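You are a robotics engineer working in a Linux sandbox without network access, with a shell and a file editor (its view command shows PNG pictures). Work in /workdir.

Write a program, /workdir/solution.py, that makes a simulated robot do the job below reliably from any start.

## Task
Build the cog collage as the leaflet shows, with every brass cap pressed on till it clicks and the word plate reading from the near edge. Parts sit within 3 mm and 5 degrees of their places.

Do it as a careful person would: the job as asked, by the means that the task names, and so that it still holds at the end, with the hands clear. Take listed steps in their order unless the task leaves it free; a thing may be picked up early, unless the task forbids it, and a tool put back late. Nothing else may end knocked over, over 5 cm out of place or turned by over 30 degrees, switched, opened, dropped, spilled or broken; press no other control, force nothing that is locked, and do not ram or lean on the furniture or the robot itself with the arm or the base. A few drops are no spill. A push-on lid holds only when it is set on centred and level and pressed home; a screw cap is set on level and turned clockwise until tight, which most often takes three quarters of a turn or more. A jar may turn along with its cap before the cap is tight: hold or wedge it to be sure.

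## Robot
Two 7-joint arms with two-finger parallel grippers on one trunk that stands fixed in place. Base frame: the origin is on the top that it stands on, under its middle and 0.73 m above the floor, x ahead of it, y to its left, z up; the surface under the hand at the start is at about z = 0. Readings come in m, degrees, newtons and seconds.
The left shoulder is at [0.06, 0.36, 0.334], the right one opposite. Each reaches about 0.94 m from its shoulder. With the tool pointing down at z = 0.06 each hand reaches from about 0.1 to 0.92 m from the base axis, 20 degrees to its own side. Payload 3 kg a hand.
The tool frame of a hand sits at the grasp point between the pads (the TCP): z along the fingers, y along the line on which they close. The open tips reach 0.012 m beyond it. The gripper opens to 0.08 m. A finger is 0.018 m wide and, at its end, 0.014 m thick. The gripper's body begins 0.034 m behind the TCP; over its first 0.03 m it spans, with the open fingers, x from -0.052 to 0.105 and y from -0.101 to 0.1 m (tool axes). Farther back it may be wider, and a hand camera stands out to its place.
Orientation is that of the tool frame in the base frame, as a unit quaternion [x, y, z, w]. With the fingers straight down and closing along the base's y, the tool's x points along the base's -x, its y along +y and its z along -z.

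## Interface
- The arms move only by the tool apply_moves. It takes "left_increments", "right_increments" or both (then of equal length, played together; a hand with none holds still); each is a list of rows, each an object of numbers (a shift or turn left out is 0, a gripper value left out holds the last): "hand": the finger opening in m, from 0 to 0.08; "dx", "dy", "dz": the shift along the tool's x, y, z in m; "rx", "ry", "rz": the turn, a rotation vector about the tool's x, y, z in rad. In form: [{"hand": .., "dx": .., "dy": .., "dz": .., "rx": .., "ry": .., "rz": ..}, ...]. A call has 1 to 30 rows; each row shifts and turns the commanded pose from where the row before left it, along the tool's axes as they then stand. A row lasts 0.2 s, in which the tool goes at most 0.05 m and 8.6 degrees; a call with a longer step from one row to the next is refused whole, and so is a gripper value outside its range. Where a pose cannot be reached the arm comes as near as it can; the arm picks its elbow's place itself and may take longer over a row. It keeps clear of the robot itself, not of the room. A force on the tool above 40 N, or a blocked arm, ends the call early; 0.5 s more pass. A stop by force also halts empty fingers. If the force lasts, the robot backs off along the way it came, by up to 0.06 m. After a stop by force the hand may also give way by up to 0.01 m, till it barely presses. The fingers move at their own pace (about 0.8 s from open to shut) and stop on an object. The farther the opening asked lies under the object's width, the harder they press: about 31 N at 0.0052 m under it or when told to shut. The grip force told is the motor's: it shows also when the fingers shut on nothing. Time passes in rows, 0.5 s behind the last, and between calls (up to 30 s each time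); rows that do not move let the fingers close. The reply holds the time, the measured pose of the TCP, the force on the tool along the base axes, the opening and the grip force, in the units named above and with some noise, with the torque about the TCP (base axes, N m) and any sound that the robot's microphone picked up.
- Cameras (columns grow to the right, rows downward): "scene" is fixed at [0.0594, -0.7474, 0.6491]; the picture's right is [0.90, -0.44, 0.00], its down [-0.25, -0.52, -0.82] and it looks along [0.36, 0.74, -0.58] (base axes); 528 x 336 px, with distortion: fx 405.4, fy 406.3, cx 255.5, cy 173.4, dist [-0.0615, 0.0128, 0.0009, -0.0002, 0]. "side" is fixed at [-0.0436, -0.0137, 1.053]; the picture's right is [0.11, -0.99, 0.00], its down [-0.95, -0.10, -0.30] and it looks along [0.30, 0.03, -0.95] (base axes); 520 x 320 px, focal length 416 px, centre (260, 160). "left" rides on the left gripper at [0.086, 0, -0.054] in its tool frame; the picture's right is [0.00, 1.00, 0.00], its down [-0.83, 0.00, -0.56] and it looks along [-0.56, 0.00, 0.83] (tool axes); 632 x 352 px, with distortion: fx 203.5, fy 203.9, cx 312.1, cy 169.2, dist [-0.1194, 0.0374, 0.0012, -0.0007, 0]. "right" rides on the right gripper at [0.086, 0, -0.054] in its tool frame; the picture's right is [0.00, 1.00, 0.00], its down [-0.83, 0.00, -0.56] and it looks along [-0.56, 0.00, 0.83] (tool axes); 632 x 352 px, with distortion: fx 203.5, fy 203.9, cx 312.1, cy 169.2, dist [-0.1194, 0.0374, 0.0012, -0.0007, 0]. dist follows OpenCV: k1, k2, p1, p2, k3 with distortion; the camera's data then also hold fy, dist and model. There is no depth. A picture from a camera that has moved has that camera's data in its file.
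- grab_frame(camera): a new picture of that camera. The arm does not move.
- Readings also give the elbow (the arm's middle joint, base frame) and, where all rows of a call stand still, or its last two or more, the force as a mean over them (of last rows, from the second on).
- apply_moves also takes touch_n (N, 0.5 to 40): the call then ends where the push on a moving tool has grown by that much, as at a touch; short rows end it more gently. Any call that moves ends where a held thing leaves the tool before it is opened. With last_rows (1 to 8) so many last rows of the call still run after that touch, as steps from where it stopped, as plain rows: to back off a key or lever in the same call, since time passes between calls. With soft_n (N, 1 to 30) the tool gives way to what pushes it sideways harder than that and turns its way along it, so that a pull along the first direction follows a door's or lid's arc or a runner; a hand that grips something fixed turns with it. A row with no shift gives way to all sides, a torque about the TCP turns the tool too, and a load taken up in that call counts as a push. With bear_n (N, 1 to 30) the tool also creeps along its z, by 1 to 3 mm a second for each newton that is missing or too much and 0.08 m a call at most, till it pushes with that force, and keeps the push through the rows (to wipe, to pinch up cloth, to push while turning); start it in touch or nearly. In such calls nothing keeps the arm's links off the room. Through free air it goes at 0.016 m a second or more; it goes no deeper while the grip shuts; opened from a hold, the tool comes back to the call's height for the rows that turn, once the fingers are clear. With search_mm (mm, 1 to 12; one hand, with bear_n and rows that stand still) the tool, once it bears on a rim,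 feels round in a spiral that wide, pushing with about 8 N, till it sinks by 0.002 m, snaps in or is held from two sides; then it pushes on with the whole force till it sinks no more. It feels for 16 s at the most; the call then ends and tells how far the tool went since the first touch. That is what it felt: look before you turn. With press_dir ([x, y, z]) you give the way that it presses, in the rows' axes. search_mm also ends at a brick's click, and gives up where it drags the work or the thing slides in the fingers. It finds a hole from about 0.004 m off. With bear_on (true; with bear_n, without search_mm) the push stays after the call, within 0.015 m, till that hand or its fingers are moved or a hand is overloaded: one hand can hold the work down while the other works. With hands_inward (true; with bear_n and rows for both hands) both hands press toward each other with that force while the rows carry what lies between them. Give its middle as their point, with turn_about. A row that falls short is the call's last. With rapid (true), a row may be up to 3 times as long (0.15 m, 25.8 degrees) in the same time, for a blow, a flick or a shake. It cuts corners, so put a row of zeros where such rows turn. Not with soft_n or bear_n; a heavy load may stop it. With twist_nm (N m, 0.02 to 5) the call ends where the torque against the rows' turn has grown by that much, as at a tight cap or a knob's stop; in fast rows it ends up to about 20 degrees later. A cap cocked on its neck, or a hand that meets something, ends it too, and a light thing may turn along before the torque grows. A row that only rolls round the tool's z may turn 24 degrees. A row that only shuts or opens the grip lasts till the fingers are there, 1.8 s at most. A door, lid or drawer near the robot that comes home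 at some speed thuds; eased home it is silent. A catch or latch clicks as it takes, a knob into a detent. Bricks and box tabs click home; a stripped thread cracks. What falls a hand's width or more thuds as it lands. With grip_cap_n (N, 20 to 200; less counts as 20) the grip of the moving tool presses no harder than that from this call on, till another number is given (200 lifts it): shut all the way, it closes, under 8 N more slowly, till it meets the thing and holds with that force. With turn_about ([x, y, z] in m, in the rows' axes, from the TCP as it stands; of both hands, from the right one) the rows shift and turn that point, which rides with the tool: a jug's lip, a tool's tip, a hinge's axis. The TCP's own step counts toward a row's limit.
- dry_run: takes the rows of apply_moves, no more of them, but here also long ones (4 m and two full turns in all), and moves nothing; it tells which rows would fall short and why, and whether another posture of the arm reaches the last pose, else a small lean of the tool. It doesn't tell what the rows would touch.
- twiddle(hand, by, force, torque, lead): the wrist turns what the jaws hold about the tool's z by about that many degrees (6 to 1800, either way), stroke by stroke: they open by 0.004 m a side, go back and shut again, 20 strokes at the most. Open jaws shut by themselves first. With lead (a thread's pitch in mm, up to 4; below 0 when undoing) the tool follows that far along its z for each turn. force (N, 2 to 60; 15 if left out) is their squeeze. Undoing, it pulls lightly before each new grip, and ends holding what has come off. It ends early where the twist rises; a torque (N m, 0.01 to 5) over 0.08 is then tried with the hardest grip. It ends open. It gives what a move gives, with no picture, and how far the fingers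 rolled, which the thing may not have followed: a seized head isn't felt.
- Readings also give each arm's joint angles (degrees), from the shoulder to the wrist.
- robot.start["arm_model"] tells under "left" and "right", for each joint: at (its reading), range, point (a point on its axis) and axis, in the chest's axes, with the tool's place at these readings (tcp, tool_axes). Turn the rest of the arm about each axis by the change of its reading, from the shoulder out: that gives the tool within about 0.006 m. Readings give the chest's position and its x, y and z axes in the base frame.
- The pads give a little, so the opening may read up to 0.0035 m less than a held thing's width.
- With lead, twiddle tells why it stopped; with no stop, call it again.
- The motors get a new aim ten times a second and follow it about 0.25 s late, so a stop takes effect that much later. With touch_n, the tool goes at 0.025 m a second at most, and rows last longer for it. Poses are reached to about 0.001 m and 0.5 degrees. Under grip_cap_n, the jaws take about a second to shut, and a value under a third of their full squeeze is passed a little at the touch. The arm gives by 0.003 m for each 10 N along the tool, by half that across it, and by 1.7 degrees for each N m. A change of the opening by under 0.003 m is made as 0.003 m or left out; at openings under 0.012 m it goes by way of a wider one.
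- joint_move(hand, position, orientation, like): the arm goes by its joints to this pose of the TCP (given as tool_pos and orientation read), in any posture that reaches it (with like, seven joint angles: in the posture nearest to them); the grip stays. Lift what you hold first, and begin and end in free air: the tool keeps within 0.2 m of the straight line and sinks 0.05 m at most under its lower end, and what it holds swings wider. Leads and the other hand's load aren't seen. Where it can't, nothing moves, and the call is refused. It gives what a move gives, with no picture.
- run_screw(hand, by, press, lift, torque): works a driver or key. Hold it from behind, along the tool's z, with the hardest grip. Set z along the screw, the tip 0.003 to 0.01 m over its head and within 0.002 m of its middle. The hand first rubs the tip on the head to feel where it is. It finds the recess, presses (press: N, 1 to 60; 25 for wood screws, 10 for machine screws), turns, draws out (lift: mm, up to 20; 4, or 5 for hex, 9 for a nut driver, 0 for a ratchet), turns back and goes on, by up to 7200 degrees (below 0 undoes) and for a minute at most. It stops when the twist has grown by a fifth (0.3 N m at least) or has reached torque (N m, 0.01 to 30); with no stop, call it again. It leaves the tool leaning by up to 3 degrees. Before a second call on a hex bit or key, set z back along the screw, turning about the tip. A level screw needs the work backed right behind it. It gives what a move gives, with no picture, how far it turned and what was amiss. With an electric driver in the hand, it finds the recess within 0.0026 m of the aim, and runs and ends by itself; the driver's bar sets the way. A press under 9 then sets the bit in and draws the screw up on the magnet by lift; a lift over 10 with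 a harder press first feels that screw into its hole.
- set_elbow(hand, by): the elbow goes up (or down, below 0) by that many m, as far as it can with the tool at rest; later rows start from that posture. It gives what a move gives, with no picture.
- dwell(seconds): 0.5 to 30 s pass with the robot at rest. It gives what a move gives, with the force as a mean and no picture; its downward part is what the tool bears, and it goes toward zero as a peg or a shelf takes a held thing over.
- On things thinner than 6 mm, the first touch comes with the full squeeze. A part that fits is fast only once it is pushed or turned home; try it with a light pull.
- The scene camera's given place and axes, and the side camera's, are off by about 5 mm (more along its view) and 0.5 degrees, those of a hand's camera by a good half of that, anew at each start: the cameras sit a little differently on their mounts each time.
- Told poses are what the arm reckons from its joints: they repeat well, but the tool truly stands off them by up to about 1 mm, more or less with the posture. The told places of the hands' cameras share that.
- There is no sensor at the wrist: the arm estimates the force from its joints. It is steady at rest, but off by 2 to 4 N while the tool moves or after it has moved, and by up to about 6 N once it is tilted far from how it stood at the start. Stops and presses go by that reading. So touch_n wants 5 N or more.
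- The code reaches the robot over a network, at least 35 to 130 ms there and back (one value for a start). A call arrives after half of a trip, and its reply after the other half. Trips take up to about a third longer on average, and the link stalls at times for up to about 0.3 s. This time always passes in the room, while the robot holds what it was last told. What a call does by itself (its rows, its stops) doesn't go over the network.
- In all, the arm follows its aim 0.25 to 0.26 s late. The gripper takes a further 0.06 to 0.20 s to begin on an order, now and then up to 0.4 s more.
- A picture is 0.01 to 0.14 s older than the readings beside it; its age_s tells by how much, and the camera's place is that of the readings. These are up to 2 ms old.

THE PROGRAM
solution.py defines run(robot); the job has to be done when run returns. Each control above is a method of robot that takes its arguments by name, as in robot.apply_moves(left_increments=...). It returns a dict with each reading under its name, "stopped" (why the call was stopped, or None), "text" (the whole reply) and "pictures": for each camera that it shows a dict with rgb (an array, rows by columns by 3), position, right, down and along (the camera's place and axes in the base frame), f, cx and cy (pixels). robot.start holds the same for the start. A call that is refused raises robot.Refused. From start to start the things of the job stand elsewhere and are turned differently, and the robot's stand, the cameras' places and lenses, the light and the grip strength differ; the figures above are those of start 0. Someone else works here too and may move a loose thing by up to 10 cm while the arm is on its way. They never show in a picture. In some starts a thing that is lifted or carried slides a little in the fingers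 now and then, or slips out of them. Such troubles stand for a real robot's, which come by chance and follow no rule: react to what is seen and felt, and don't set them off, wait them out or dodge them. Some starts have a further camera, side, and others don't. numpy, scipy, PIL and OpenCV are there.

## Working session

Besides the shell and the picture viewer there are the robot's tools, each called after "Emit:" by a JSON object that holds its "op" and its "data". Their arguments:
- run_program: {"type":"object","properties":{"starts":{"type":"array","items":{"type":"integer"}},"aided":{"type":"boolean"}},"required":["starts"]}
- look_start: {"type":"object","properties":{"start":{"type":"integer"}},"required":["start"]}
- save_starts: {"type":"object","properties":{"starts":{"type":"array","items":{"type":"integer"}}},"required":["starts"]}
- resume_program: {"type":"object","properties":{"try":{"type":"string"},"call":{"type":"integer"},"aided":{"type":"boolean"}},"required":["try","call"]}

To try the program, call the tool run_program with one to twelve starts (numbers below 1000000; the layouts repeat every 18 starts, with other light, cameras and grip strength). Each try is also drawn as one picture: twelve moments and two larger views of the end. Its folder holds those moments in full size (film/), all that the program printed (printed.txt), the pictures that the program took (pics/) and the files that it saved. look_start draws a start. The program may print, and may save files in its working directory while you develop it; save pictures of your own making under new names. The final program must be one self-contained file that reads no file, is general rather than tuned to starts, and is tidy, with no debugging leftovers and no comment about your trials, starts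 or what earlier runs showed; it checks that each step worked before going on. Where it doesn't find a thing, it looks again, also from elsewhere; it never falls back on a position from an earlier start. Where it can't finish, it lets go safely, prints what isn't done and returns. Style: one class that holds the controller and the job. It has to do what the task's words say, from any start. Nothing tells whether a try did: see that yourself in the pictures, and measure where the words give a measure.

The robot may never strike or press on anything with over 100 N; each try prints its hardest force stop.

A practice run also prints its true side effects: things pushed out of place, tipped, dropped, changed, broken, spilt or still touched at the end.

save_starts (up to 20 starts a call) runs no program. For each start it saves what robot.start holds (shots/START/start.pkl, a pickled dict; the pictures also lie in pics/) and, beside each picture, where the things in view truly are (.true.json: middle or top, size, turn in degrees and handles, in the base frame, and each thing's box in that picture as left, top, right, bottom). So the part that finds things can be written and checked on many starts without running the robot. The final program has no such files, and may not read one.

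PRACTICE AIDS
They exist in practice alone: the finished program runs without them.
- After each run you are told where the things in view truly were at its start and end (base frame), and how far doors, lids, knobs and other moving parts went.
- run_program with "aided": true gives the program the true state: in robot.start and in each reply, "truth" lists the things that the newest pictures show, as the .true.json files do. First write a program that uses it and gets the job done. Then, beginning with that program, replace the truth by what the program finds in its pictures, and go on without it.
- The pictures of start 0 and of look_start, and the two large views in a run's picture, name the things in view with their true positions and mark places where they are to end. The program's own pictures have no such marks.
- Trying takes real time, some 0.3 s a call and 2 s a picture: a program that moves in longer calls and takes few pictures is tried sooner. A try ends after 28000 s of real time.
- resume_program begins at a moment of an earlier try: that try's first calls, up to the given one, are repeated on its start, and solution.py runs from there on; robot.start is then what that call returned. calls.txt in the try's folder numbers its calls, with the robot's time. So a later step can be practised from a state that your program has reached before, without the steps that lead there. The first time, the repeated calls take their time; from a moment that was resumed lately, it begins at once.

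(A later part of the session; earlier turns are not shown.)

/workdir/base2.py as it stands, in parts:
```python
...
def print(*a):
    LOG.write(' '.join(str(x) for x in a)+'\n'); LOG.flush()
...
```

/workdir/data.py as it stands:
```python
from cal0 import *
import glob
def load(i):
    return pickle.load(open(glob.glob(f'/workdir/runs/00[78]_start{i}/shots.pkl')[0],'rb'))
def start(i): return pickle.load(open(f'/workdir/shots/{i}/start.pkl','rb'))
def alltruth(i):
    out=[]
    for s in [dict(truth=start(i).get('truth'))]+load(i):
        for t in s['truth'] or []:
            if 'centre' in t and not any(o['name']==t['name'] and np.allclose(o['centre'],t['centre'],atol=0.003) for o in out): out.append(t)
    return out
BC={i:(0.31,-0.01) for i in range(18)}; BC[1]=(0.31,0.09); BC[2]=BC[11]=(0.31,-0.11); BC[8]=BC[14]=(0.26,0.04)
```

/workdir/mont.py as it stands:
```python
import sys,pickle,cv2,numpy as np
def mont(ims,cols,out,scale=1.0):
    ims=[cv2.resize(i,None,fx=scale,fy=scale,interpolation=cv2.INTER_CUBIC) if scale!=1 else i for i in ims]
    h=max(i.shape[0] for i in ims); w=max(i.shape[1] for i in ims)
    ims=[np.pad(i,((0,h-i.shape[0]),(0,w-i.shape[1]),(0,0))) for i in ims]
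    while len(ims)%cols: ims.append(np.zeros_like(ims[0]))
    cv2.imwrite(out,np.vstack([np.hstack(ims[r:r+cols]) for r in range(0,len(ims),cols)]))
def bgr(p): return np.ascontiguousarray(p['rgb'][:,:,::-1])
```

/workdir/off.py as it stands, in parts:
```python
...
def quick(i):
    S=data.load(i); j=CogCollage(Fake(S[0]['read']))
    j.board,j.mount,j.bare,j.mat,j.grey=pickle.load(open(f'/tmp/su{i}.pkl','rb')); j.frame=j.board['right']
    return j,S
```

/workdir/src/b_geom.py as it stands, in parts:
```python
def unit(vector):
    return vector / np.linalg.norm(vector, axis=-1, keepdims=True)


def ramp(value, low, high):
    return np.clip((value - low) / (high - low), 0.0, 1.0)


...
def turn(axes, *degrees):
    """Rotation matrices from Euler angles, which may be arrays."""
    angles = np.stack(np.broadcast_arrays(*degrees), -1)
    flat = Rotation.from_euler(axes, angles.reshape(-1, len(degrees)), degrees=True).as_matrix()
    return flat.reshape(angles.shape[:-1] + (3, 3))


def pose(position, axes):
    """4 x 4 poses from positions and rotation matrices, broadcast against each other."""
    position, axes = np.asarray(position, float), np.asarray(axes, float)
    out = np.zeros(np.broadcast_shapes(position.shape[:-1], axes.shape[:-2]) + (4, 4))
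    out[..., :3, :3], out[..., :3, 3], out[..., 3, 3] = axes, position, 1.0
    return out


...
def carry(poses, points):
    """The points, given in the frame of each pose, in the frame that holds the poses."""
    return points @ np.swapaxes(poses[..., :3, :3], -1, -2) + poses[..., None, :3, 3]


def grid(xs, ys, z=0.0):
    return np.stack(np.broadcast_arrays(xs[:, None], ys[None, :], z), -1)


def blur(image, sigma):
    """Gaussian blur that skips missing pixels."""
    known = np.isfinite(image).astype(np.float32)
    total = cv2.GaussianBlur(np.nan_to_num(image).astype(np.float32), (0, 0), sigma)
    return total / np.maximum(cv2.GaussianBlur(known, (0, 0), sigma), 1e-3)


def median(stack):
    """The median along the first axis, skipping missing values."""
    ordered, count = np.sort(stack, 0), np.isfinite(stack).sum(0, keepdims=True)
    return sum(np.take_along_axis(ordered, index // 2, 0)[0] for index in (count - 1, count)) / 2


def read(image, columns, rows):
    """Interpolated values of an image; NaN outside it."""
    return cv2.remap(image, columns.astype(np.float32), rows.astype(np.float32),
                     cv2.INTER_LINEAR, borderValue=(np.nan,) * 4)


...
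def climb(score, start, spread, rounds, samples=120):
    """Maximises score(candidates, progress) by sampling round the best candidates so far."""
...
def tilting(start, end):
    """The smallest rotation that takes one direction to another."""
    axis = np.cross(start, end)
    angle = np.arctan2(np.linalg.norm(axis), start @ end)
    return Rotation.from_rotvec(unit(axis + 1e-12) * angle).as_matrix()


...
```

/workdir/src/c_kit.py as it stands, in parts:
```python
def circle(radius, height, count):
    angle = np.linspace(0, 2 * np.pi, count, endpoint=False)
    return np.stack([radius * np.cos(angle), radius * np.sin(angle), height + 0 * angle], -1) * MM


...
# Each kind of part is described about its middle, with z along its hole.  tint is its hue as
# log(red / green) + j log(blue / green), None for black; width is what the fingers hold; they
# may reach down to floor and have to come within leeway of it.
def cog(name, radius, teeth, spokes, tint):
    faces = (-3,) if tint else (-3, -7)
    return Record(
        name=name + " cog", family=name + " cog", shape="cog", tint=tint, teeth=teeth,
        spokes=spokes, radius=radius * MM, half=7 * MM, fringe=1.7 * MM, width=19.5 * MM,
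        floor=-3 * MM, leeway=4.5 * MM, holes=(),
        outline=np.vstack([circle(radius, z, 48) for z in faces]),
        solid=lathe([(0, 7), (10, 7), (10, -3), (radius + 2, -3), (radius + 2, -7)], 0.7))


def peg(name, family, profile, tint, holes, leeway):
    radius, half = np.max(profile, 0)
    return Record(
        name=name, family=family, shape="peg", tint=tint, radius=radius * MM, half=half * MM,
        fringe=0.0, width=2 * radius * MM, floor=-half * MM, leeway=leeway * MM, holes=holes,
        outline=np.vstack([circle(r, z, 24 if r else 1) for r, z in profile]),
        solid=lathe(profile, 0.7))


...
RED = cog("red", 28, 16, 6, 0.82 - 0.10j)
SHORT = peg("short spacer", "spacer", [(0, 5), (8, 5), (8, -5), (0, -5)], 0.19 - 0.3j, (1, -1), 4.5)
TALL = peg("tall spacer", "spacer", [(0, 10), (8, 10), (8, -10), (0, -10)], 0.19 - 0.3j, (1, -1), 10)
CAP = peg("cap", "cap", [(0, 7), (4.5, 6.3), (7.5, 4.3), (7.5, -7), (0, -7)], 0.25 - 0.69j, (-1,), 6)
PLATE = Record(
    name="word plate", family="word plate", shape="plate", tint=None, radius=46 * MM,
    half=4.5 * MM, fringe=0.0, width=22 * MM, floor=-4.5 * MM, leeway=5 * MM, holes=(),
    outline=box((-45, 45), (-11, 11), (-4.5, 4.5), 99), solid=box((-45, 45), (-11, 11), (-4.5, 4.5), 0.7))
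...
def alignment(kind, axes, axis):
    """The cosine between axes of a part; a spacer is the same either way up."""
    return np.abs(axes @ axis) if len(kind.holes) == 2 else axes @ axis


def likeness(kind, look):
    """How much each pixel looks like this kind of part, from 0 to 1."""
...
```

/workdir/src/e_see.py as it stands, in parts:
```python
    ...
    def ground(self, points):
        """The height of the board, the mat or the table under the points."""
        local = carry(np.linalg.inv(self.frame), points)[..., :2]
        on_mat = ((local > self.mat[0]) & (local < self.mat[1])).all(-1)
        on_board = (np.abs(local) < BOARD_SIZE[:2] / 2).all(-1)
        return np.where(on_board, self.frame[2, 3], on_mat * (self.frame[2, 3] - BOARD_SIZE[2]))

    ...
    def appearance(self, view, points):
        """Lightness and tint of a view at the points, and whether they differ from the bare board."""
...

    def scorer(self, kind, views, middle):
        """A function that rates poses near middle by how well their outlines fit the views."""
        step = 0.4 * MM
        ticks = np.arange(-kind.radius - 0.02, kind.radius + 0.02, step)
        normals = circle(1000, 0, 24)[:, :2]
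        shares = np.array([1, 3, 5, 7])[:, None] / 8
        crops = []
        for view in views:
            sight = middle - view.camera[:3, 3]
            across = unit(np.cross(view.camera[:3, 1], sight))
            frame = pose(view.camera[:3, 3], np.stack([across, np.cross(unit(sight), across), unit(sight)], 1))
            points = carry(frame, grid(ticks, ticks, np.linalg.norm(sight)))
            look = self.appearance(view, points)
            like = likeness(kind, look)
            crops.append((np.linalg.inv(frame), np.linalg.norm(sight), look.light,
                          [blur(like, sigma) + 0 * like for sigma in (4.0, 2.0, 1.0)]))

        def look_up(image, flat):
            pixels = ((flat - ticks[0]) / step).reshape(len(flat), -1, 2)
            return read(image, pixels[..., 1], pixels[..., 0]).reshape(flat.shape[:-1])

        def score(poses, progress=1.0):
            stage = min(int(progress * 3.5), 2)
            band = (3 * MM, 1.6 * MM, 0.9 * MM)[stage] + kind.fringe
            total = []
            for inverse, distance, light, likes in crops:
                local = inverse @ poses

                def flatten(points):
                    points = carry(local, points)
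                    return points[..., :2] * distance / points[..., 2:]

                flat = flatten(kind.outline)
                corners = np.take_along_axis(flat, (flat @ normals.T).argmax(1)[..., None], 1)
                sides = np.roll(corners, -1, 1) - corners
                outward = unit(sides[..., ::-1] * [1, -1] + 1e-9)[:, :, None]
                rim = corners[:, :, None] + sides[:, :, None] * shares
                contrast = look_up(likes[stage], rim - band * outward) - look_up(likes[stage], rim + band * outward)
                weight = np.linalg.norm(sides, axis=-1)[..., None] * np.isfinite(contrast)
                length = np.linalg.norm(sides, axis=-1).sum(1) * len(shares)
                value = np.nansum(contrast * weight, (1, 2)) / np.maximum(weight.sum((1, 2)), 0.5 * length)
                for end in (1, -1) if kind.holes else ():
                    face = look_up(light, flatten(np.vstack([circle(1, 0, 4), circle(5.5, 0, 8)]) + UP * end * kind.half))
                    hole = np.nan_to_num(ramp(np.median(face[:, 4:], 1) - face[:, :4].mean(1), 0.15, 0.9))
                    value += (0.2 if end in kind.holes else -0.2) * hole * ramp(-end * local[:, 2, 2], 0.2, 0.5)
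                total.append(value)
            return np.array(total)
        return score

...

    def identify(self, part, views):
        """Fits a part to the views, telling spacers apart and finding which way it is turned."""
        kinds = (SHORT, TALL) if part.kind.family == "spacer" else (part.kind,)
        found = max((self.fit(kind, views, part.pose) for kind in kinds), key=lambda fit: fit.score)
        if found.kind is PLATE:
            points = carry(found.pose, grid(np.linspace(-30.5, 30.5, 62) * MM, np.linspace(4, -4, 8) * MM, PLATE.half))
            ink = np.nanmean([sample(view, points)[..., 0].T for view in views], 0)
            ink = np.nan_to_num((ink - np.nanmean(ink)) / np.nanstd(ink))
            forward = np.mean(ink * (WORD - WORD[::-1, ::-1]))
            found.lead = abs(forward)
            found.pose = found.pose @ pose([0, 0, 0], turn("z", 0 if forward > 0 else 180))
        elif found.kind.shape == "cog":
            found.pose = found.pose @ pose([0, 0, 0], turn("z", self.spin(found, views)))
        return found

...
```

View /workdir/v/a.png

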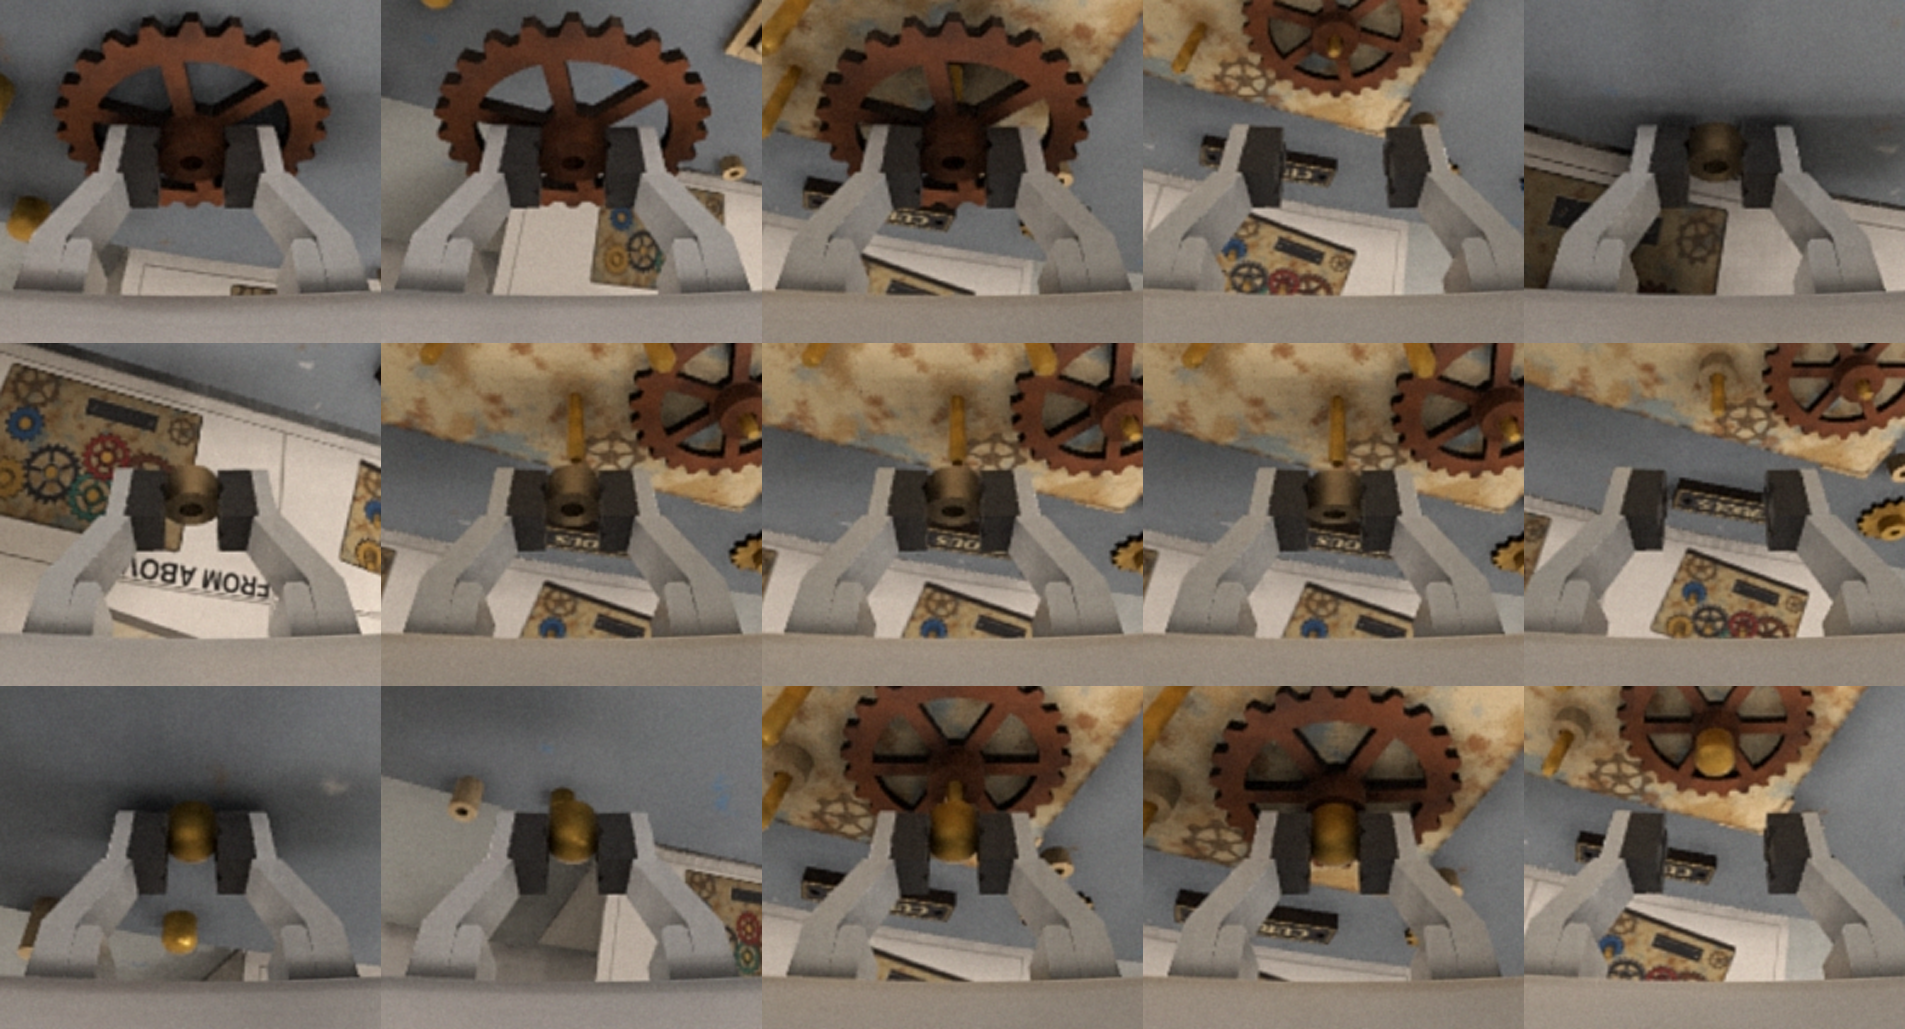

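```bash
cd /workdir; export OMP_NUM_THREADS=1; df -h /workdir | tail -1
python - <<'E'
s=open('src/e_see.py').read()
old=s[s.index("    def scorer"):s.index("    def identify")]
new='''    def scorer(self, kind, views, middle):
        """A function that rates poses near middle by how well their outlines fit each view."""
        step = 0.4 * MM
        ticks = np.arange(-kind.radius - 0.02, kind.radius + 0.02, step)
        normals = circle(1000, 0, 24)[:, :2]
        shares = np.array([1, 3, 5, 7])[:, None] / 8
        end_face = np.vstack([circle(1, 0, 4), circle(5.5, 0, 8)])
        crops = []
        for view in views:
            sight = middle - view.camera[:3, 3]
            across = unit(np.cross(view.camera[:3, 1], sight))
            frame = pose(view.camera[:3, 3], np.stack([across, np.cross(unit(sight), across), unit(sight)], 1))
            look = self.appearance(view, carry(frame, grid(ticks, ticks, np.linalg.norm(sight))))
            like = likeness(kind, look)
            if not kind.tint:
                like = np.maximum(like * (kind is PLATE), np.clip(-look.light / 0.6, -0.5, 2) * look.new)
            crops.append((np.linalg.inv(frame), np.linalg.norm(sight), look.light,
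                          [blur(like, sigma) + 0 * like for sigma in (4.0, 2.0, 1.0)]))

        def look_up(image, flat):
            pixels = ((flat - ticks[0]) / step).reshape(len(flat), -1, 2)
            return read(image, pixels[..., 1], pixels[..., 0]).reshape(flat.shape[:-1])

        def score(poses, progress=1.0):
            stage = min(int(progress * 3.5), 2)
            band = (3 * MM, 1.6 * MM, 0.9 * MM)[stage] + kind.fringe
            total = []
            for inverse, distance, light, likes in crops:
                local = inverse @ poses

                def flatten(points):
                    points = carry(local, points)
                    return points[..., :2] * distance / points[..., 2:]

                flat = flatten(kind.outline)
                corners = np.take_along_axis(flat, (flat @ normals.T).argmax(1)[..., None], 1)
                sides = np.roll(corners, -1, 1) - corners
                outward = unit(sides[..., ::-1] * [1, -1] + 1e-9)[:, :, None]
                rim = corners[:, :, None] + sides[:, :, None] * shares
                contrast = look_up(likes[stage], rim - band * outward) - look_up(likes[stage], rim + band * outward)
                weight = np.linalg.norm(sides, axis=-1)[..., None] * np.isfinite(contrast)
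                length = np.linalg.norm(sides, axis=-1).sum(1) * len(shares)
                value = np.nansum(np.clip(contrast, -1, 1) * weight, (1, 2))
                value /= np.maximum(weight.sum((1, 2)), 0.5 * length)
                for end in (1, -1) if kind.holes and stage == 2 else ():
                    face = look_up(light, flatten(end_face + UP * end * kind.half))
                    hole = np.nan_to_num(ramp(np.median(face[:, 4:], 1) - face[:, :4].mean(1), 0.15, 0.9))
                    value += (0.3 * hole - 0.15 if end in kind.holes else -0.2 * hole) * ramp(-end * local[:, 2, 2], 0.2, 0.5)
                total.append(value)
            return np.array(total)
        return score

    def fit(self, kind, views, start):
        """The pose near start that fits the views best, preferring those in which a part rests."""
        score = self.scorer(kind, views, start[:3, 3])

        def refine(origin, spread, coarse=False):
            def moved(values):
                turned = Rotation.from_rotvec(values[:, 3:], degrees=True).as_matrix()
                return pose(origin[:3, 3] + values[:, :3] * MM, turned @ origin[:3, :3])
            best = climb(lambda values, progress: score(moved(values), progress if coarse else 1.0).mean(0),
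                         np.zeros(6), spread, 20 if coarse else 10)
            each = score(moved(best[None]))[:, 0]
            return Record(kind=kind, pose=moved(best[None])[0], each=each, score=each.mean())

        def best_of(places):
            return places[score(places).mean(0).argmax()]

        spin = 5 * (kind is PLATE)
        if kind.shape == "peg":
            middle = refine(pose(start[:3, 3], np.eye(3)), [4, 4, 4, 0, 0, 0], True).pose[:3, 3]
            leanings = [pose(middle, turn("ZY", np.arange(0, 360, 15), tilt)) for tilt in (45, 90, 135)]
            rests = [(pose(middle, turn("y", 90 + 90 * end)), kind.half, 0) for end in kind.holes]
            rests.append((best_of(leanings[1]), kind.radius, 8))
            free = [refine(best_of(places), [1, 1, 1, 12, 12, 12]) for places in leanings]
        else:
            free = [refine(start, [4, 4, 4, 6, 6, spin], True)]
            middle = free[0].pose[:3, 3]
            rests = [(pose(middle, tilting(free[0].pose[:3, 2], UP) @ free[0].pose[:3, :3]), kind.half, spin)]
        resting = []
        for (place, height, spin), level in product(rests, np.unique(self.ground(middle + circle(5, 0, 8)))):
            resting.append(refine(pose([*middle[:2], level + height], place[:3, :3]), [2, 2, 0, 0, 0, spin], True))
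        free.append(refine(max(resting, key=lambda found: found.score).pose, [0.7, 0.7, 0.7, 5, 5, 1]))
        for found in free:
            found.score -= 0.05
        best = max(resting + free, key=lambda found: found.score)
        best.lead = best.score - max([0] + [found.score for found in resting + free
                                            if alignment(kind, found.pose[:3, 2], best.pose[:3, 2]) < 0.8])
        if len(kind.holes) == 2 and best.pose[2, 2] < 0:
            best.pose = best.pose @ pose([0, 0, 0], turn("y", 180))
        return best

'''
s=s.replace(old,new)
open('src/e_see.py','w').write(s)
s=open('src/c_kit.py').read()
s=s.replace("floor=-3 * MM, leeway=4.5 * MM, holes=(),","floor=-3 * MM, holes=(),")
s=s.replace("def peg(name, family, profile, tint, holes, leeway):","def peg(name, family, profile, tint, holes):")
s=s.replace("floor=-half * MM, leeway=leeway * MM, holes=holes","floor=-half * MM, holes=holes")
s=s.replace("(1, -1), 4.5)","(1, -1))").replace("(1, -1), 10)","(1, -1))").replace("(-1,), 6)","(-1,))").replace(" leeway=5 * MM,","")
s=s.replace("""width is what the fingers hold; they
# may reach down to floor and have to come within leeway of it.""","""width is what the fingers hold, and
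# they may reach down to floor.""")
open('src/c_kit.py','w').write(s)
E
python t6.py
```

```text
/dev/vda        252G  2.3G   79G   3% /
7 brown cog     d[0.3 0.5 0.3] tilt   0/  0 dyaw   0.0 s0.96 lead 0.96 [0.96 0.96] 0.6s
7 black cog     d[ 0.6 -0.7  0.3] tilt   0/  0 dyaw  18.3 s0.80 lead 0.80 [0.77 0.82] 0.6s
7 short spacer  d[0.6 1.1 0.3] tilt   0/  0 dyaw  -0.0 s0.88 lead 0.37 [0.95 0.8 ] 2.0s
7 tall spacer   d[0.8 0.4 0.3] tilt   0/  0 dyaw  -0.0 s0.91 lead 0.42 [0.86 0.95] 2.0s
7 cap           d[-0.4  0.4  0.1] tilt  20/  0 dyaw   0.0 s0.78 lead 0.15 [0.81 0.85] 0.8s
7 cap           d[ 0.1  0.2 -0.8] tilt  18/  0 dyaw  -0.0 s0.81 lead 0.15 [0.85 0.88] 0.8s
7 cap           d[ 0.6  0.5 -1.2] tilt  18/  0 dyaw   0.0 s0.81 lead 0.15 [0.84 0.88] 1.0s
7 blue cog      d[ 0.2 -0.3  0.3] tilt   0/  0 dyaw  -0.2 s0.98 lead 0.98 [0.97 0.98] 0.5s
7 teal cog      d[0.4 0.9 2.2] tilt  20/ 19 dyaw  -3.0 s0.92 lead 0.92 [0.97 0.98] 0.6s
7 gold cog      d[-0.3  0.4  0.3] tilt   0/  0 dyaw   0.3 s0.98 lead 0.98 [0.98 0.99] 0.5s
7 short spacer  d[0.3 0.  0.3] tilt   0/  0 dyaw   0.0 s0.93 lead 0.36 [0.9  0.95] 1.7s
7 red cog       d[-0.  -0.4  0.3] tilt   0/  0 dyaw  -0.3 s0.98 lead 0.98 [0.98 0.98] 0.4s
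7 word plate    d[ 0.6 -0.  -0.2] tilt   0/  0 dyaw  -0.4 s0.65 lead 0.37 [0.69 0.61] 0.3s
8 brown cog     d[ 0.1 -0.2  0.1] tilt   0/  0 dyaw  -0.0 s0.96 lead 0.96 [0.96 0.97] 0.4s
8 blue cog      d[0.1 0.2 0.1] tilt   0/  0 dyaw  -0.0 s0.94 lead 0.94 [0.93 0.94] 0.4s
8 short spacer  d[0.2 0.2 0.1] tilt   0/  0 dyaw   0.0 s0.99 lead 0.40 [0.97 1.  ] 1.7s
8 cap           d[0.7 0.1 0.8] tilt 162/164 dyaw  -0.0 s0.91 lead 0.34 [0.92 0.99] 1.1s
8 teal cog      d[0.5 0.1 0.1] tilt   0/  0 dyaw  -0.4 s0.98 lead 0.98 [0.98 0.98] 0.5s
8 short spacer  d[0.4 0.4 0. ] tilt   0/180 dyaw   0.0 s0.84 lead 0.37 [0.82 0.85] 1.8s
8 gold cog      d[-0.2 -0.1  0.1] tilt   0/  0 dyaw  -0.1 s0.99 lead 0.99 [0.99 0.99] 0.4s
8 red cog       d[ 0.3 -0.1  0.1] tilt   0/  0 dyaw  -0.0 s0.98 lead 0.98 [0.98 0.99] 0.5s
8 tall spacer   d[-0.4 -0.6  0.1] tilt   0/  0 dyaw   0.0 s0.96 lead 0.40 [0.91 1.01] 2.2s
8 word plate    d[-0.7 -0.6  0.7] tilt  22/  0 dyaw  -0.5 s0.57 lead 0.07 [0.55 0.68] 0.3s
8 cap           d[-0.5 -0.5 -2. ] tilt  19/  0 dyaw  -0.0 s0.81 lead 0.15 [0.83 0.89] 0.8s
```

```bash
cd /workdir; export OMP_NUM_THREADS=1
cat > t8.py <<'E'
from off import *
from scipy.optimize import minimize
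sets=[]
for st in (7,8):
    j,_=quick(st)
    S=[s for s in pickle.load(open(f'runs/005_start{st}/shots.pkl','rb')) if s['tag']!='board']
    for a,b in zip(S[::2],S[1::2]):
        V=[view(j,a),view(j,b)]; cam=V[0].camera
        T=[t for t in a['truth'] if t['name']==a['tag']]
        t=max(T,key=lambda t:unit(t['centre']-cam[:3,3])@cam[:3,2])
        if a['tag']=='black cog':
            p=j.fit(BLACK,V,pose(t['centre'],turn('z',t['yaw'])))
            for r in (33,19):
                pts=carry(p.pose,circle(r,-3,360))[None]
                L=np.nanmean([j.appearance(v,pts).light[0] for v in V],0); F=np.fft.rfft(L-L.mean())/180
                print(r,[(k,round(abs(F[k]),2),round(np.degrees(np.angle(F[k])))) for k in np.argsort(-abs(F))[:5]])
        if a['tag']=='brass post cap' and t['tilt']==0: sets.append((j,j.scorer(CAP,V,np.array(t['centre'])),t,j.frame[2,3]-0.012))
def total(x,show=False):
    r,sh,top,r2,h2,bot=x
    CAP.outline=np.vstack([circle(a,z,24 if a else 1) for a,z in [(0,top),(r2,h2),(r,sh),(r,bot)]]); CAP.holes=()
    tot=0
    for j,sc,t,g in sets:
        P=pose(grid(np.arange(-6,7)*0.25*MM,np.arange(-6,7)*0.25*MM,0).reshape(-1,3)+[*t['centre'][:2],g+7*MM],np.eye(3)); v=sc(P).mean(0); tot+=v.max()
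        if show: print(v.max(),(P[v.argmax(),:3,3]-t['centre'])*1000)
    return -tot/len(sets)
x0=[7.5,4.3,7,4.5,6.3,-7]; print(total(x0,True))
r=minimize(total,x0,method='Nelder-Mead',options=dict(initial_simplex=np.vstack([x0,x0+np.eye(6)*0.8]),maxfev=300)); print(r.x,r.fun); total(r.x,True)
E
python t8.py
```

```text
33 [(np.int64(1), np.float32(0.42), 49), (np.int64(20), np.float32(0.3), 64), (np.int64(22), np.float32(0.15), 106), (np.int64(18), np.float32(0.13), 148), (np.int64(2), np.float32(0.11), -45)]
19 [(np.int64(1), np.float32(0.21), 89), (np.int64(5), np.float32(0.15), -165), (np.int64(3), np.float32(0.15), -108), (np.int64(9), np.float32(0.14), 133), (np.int64(2), np.float32(0.13), -23)]
0.665887695315923 [0.5  0.5  0.25]
0.702526599287025 [0.   0.25 0.25]
0.6957153865001889 [0.25 0.5  0.25]
0.6671931082354854 [0.   0.   0.06]
-0.6828306973346556
[ 7.13  3.39  7.26  6.    5.16 -6.37] -0.8345536577974755
0.822014846923464 [0.25 0.5  0.25]
0.8473850873313314 [0.   0.25 0.25]
0.8382439089096584 [0.25 0.5  0.25]
0.8305707880254476 [0.   0.   0.06]
```

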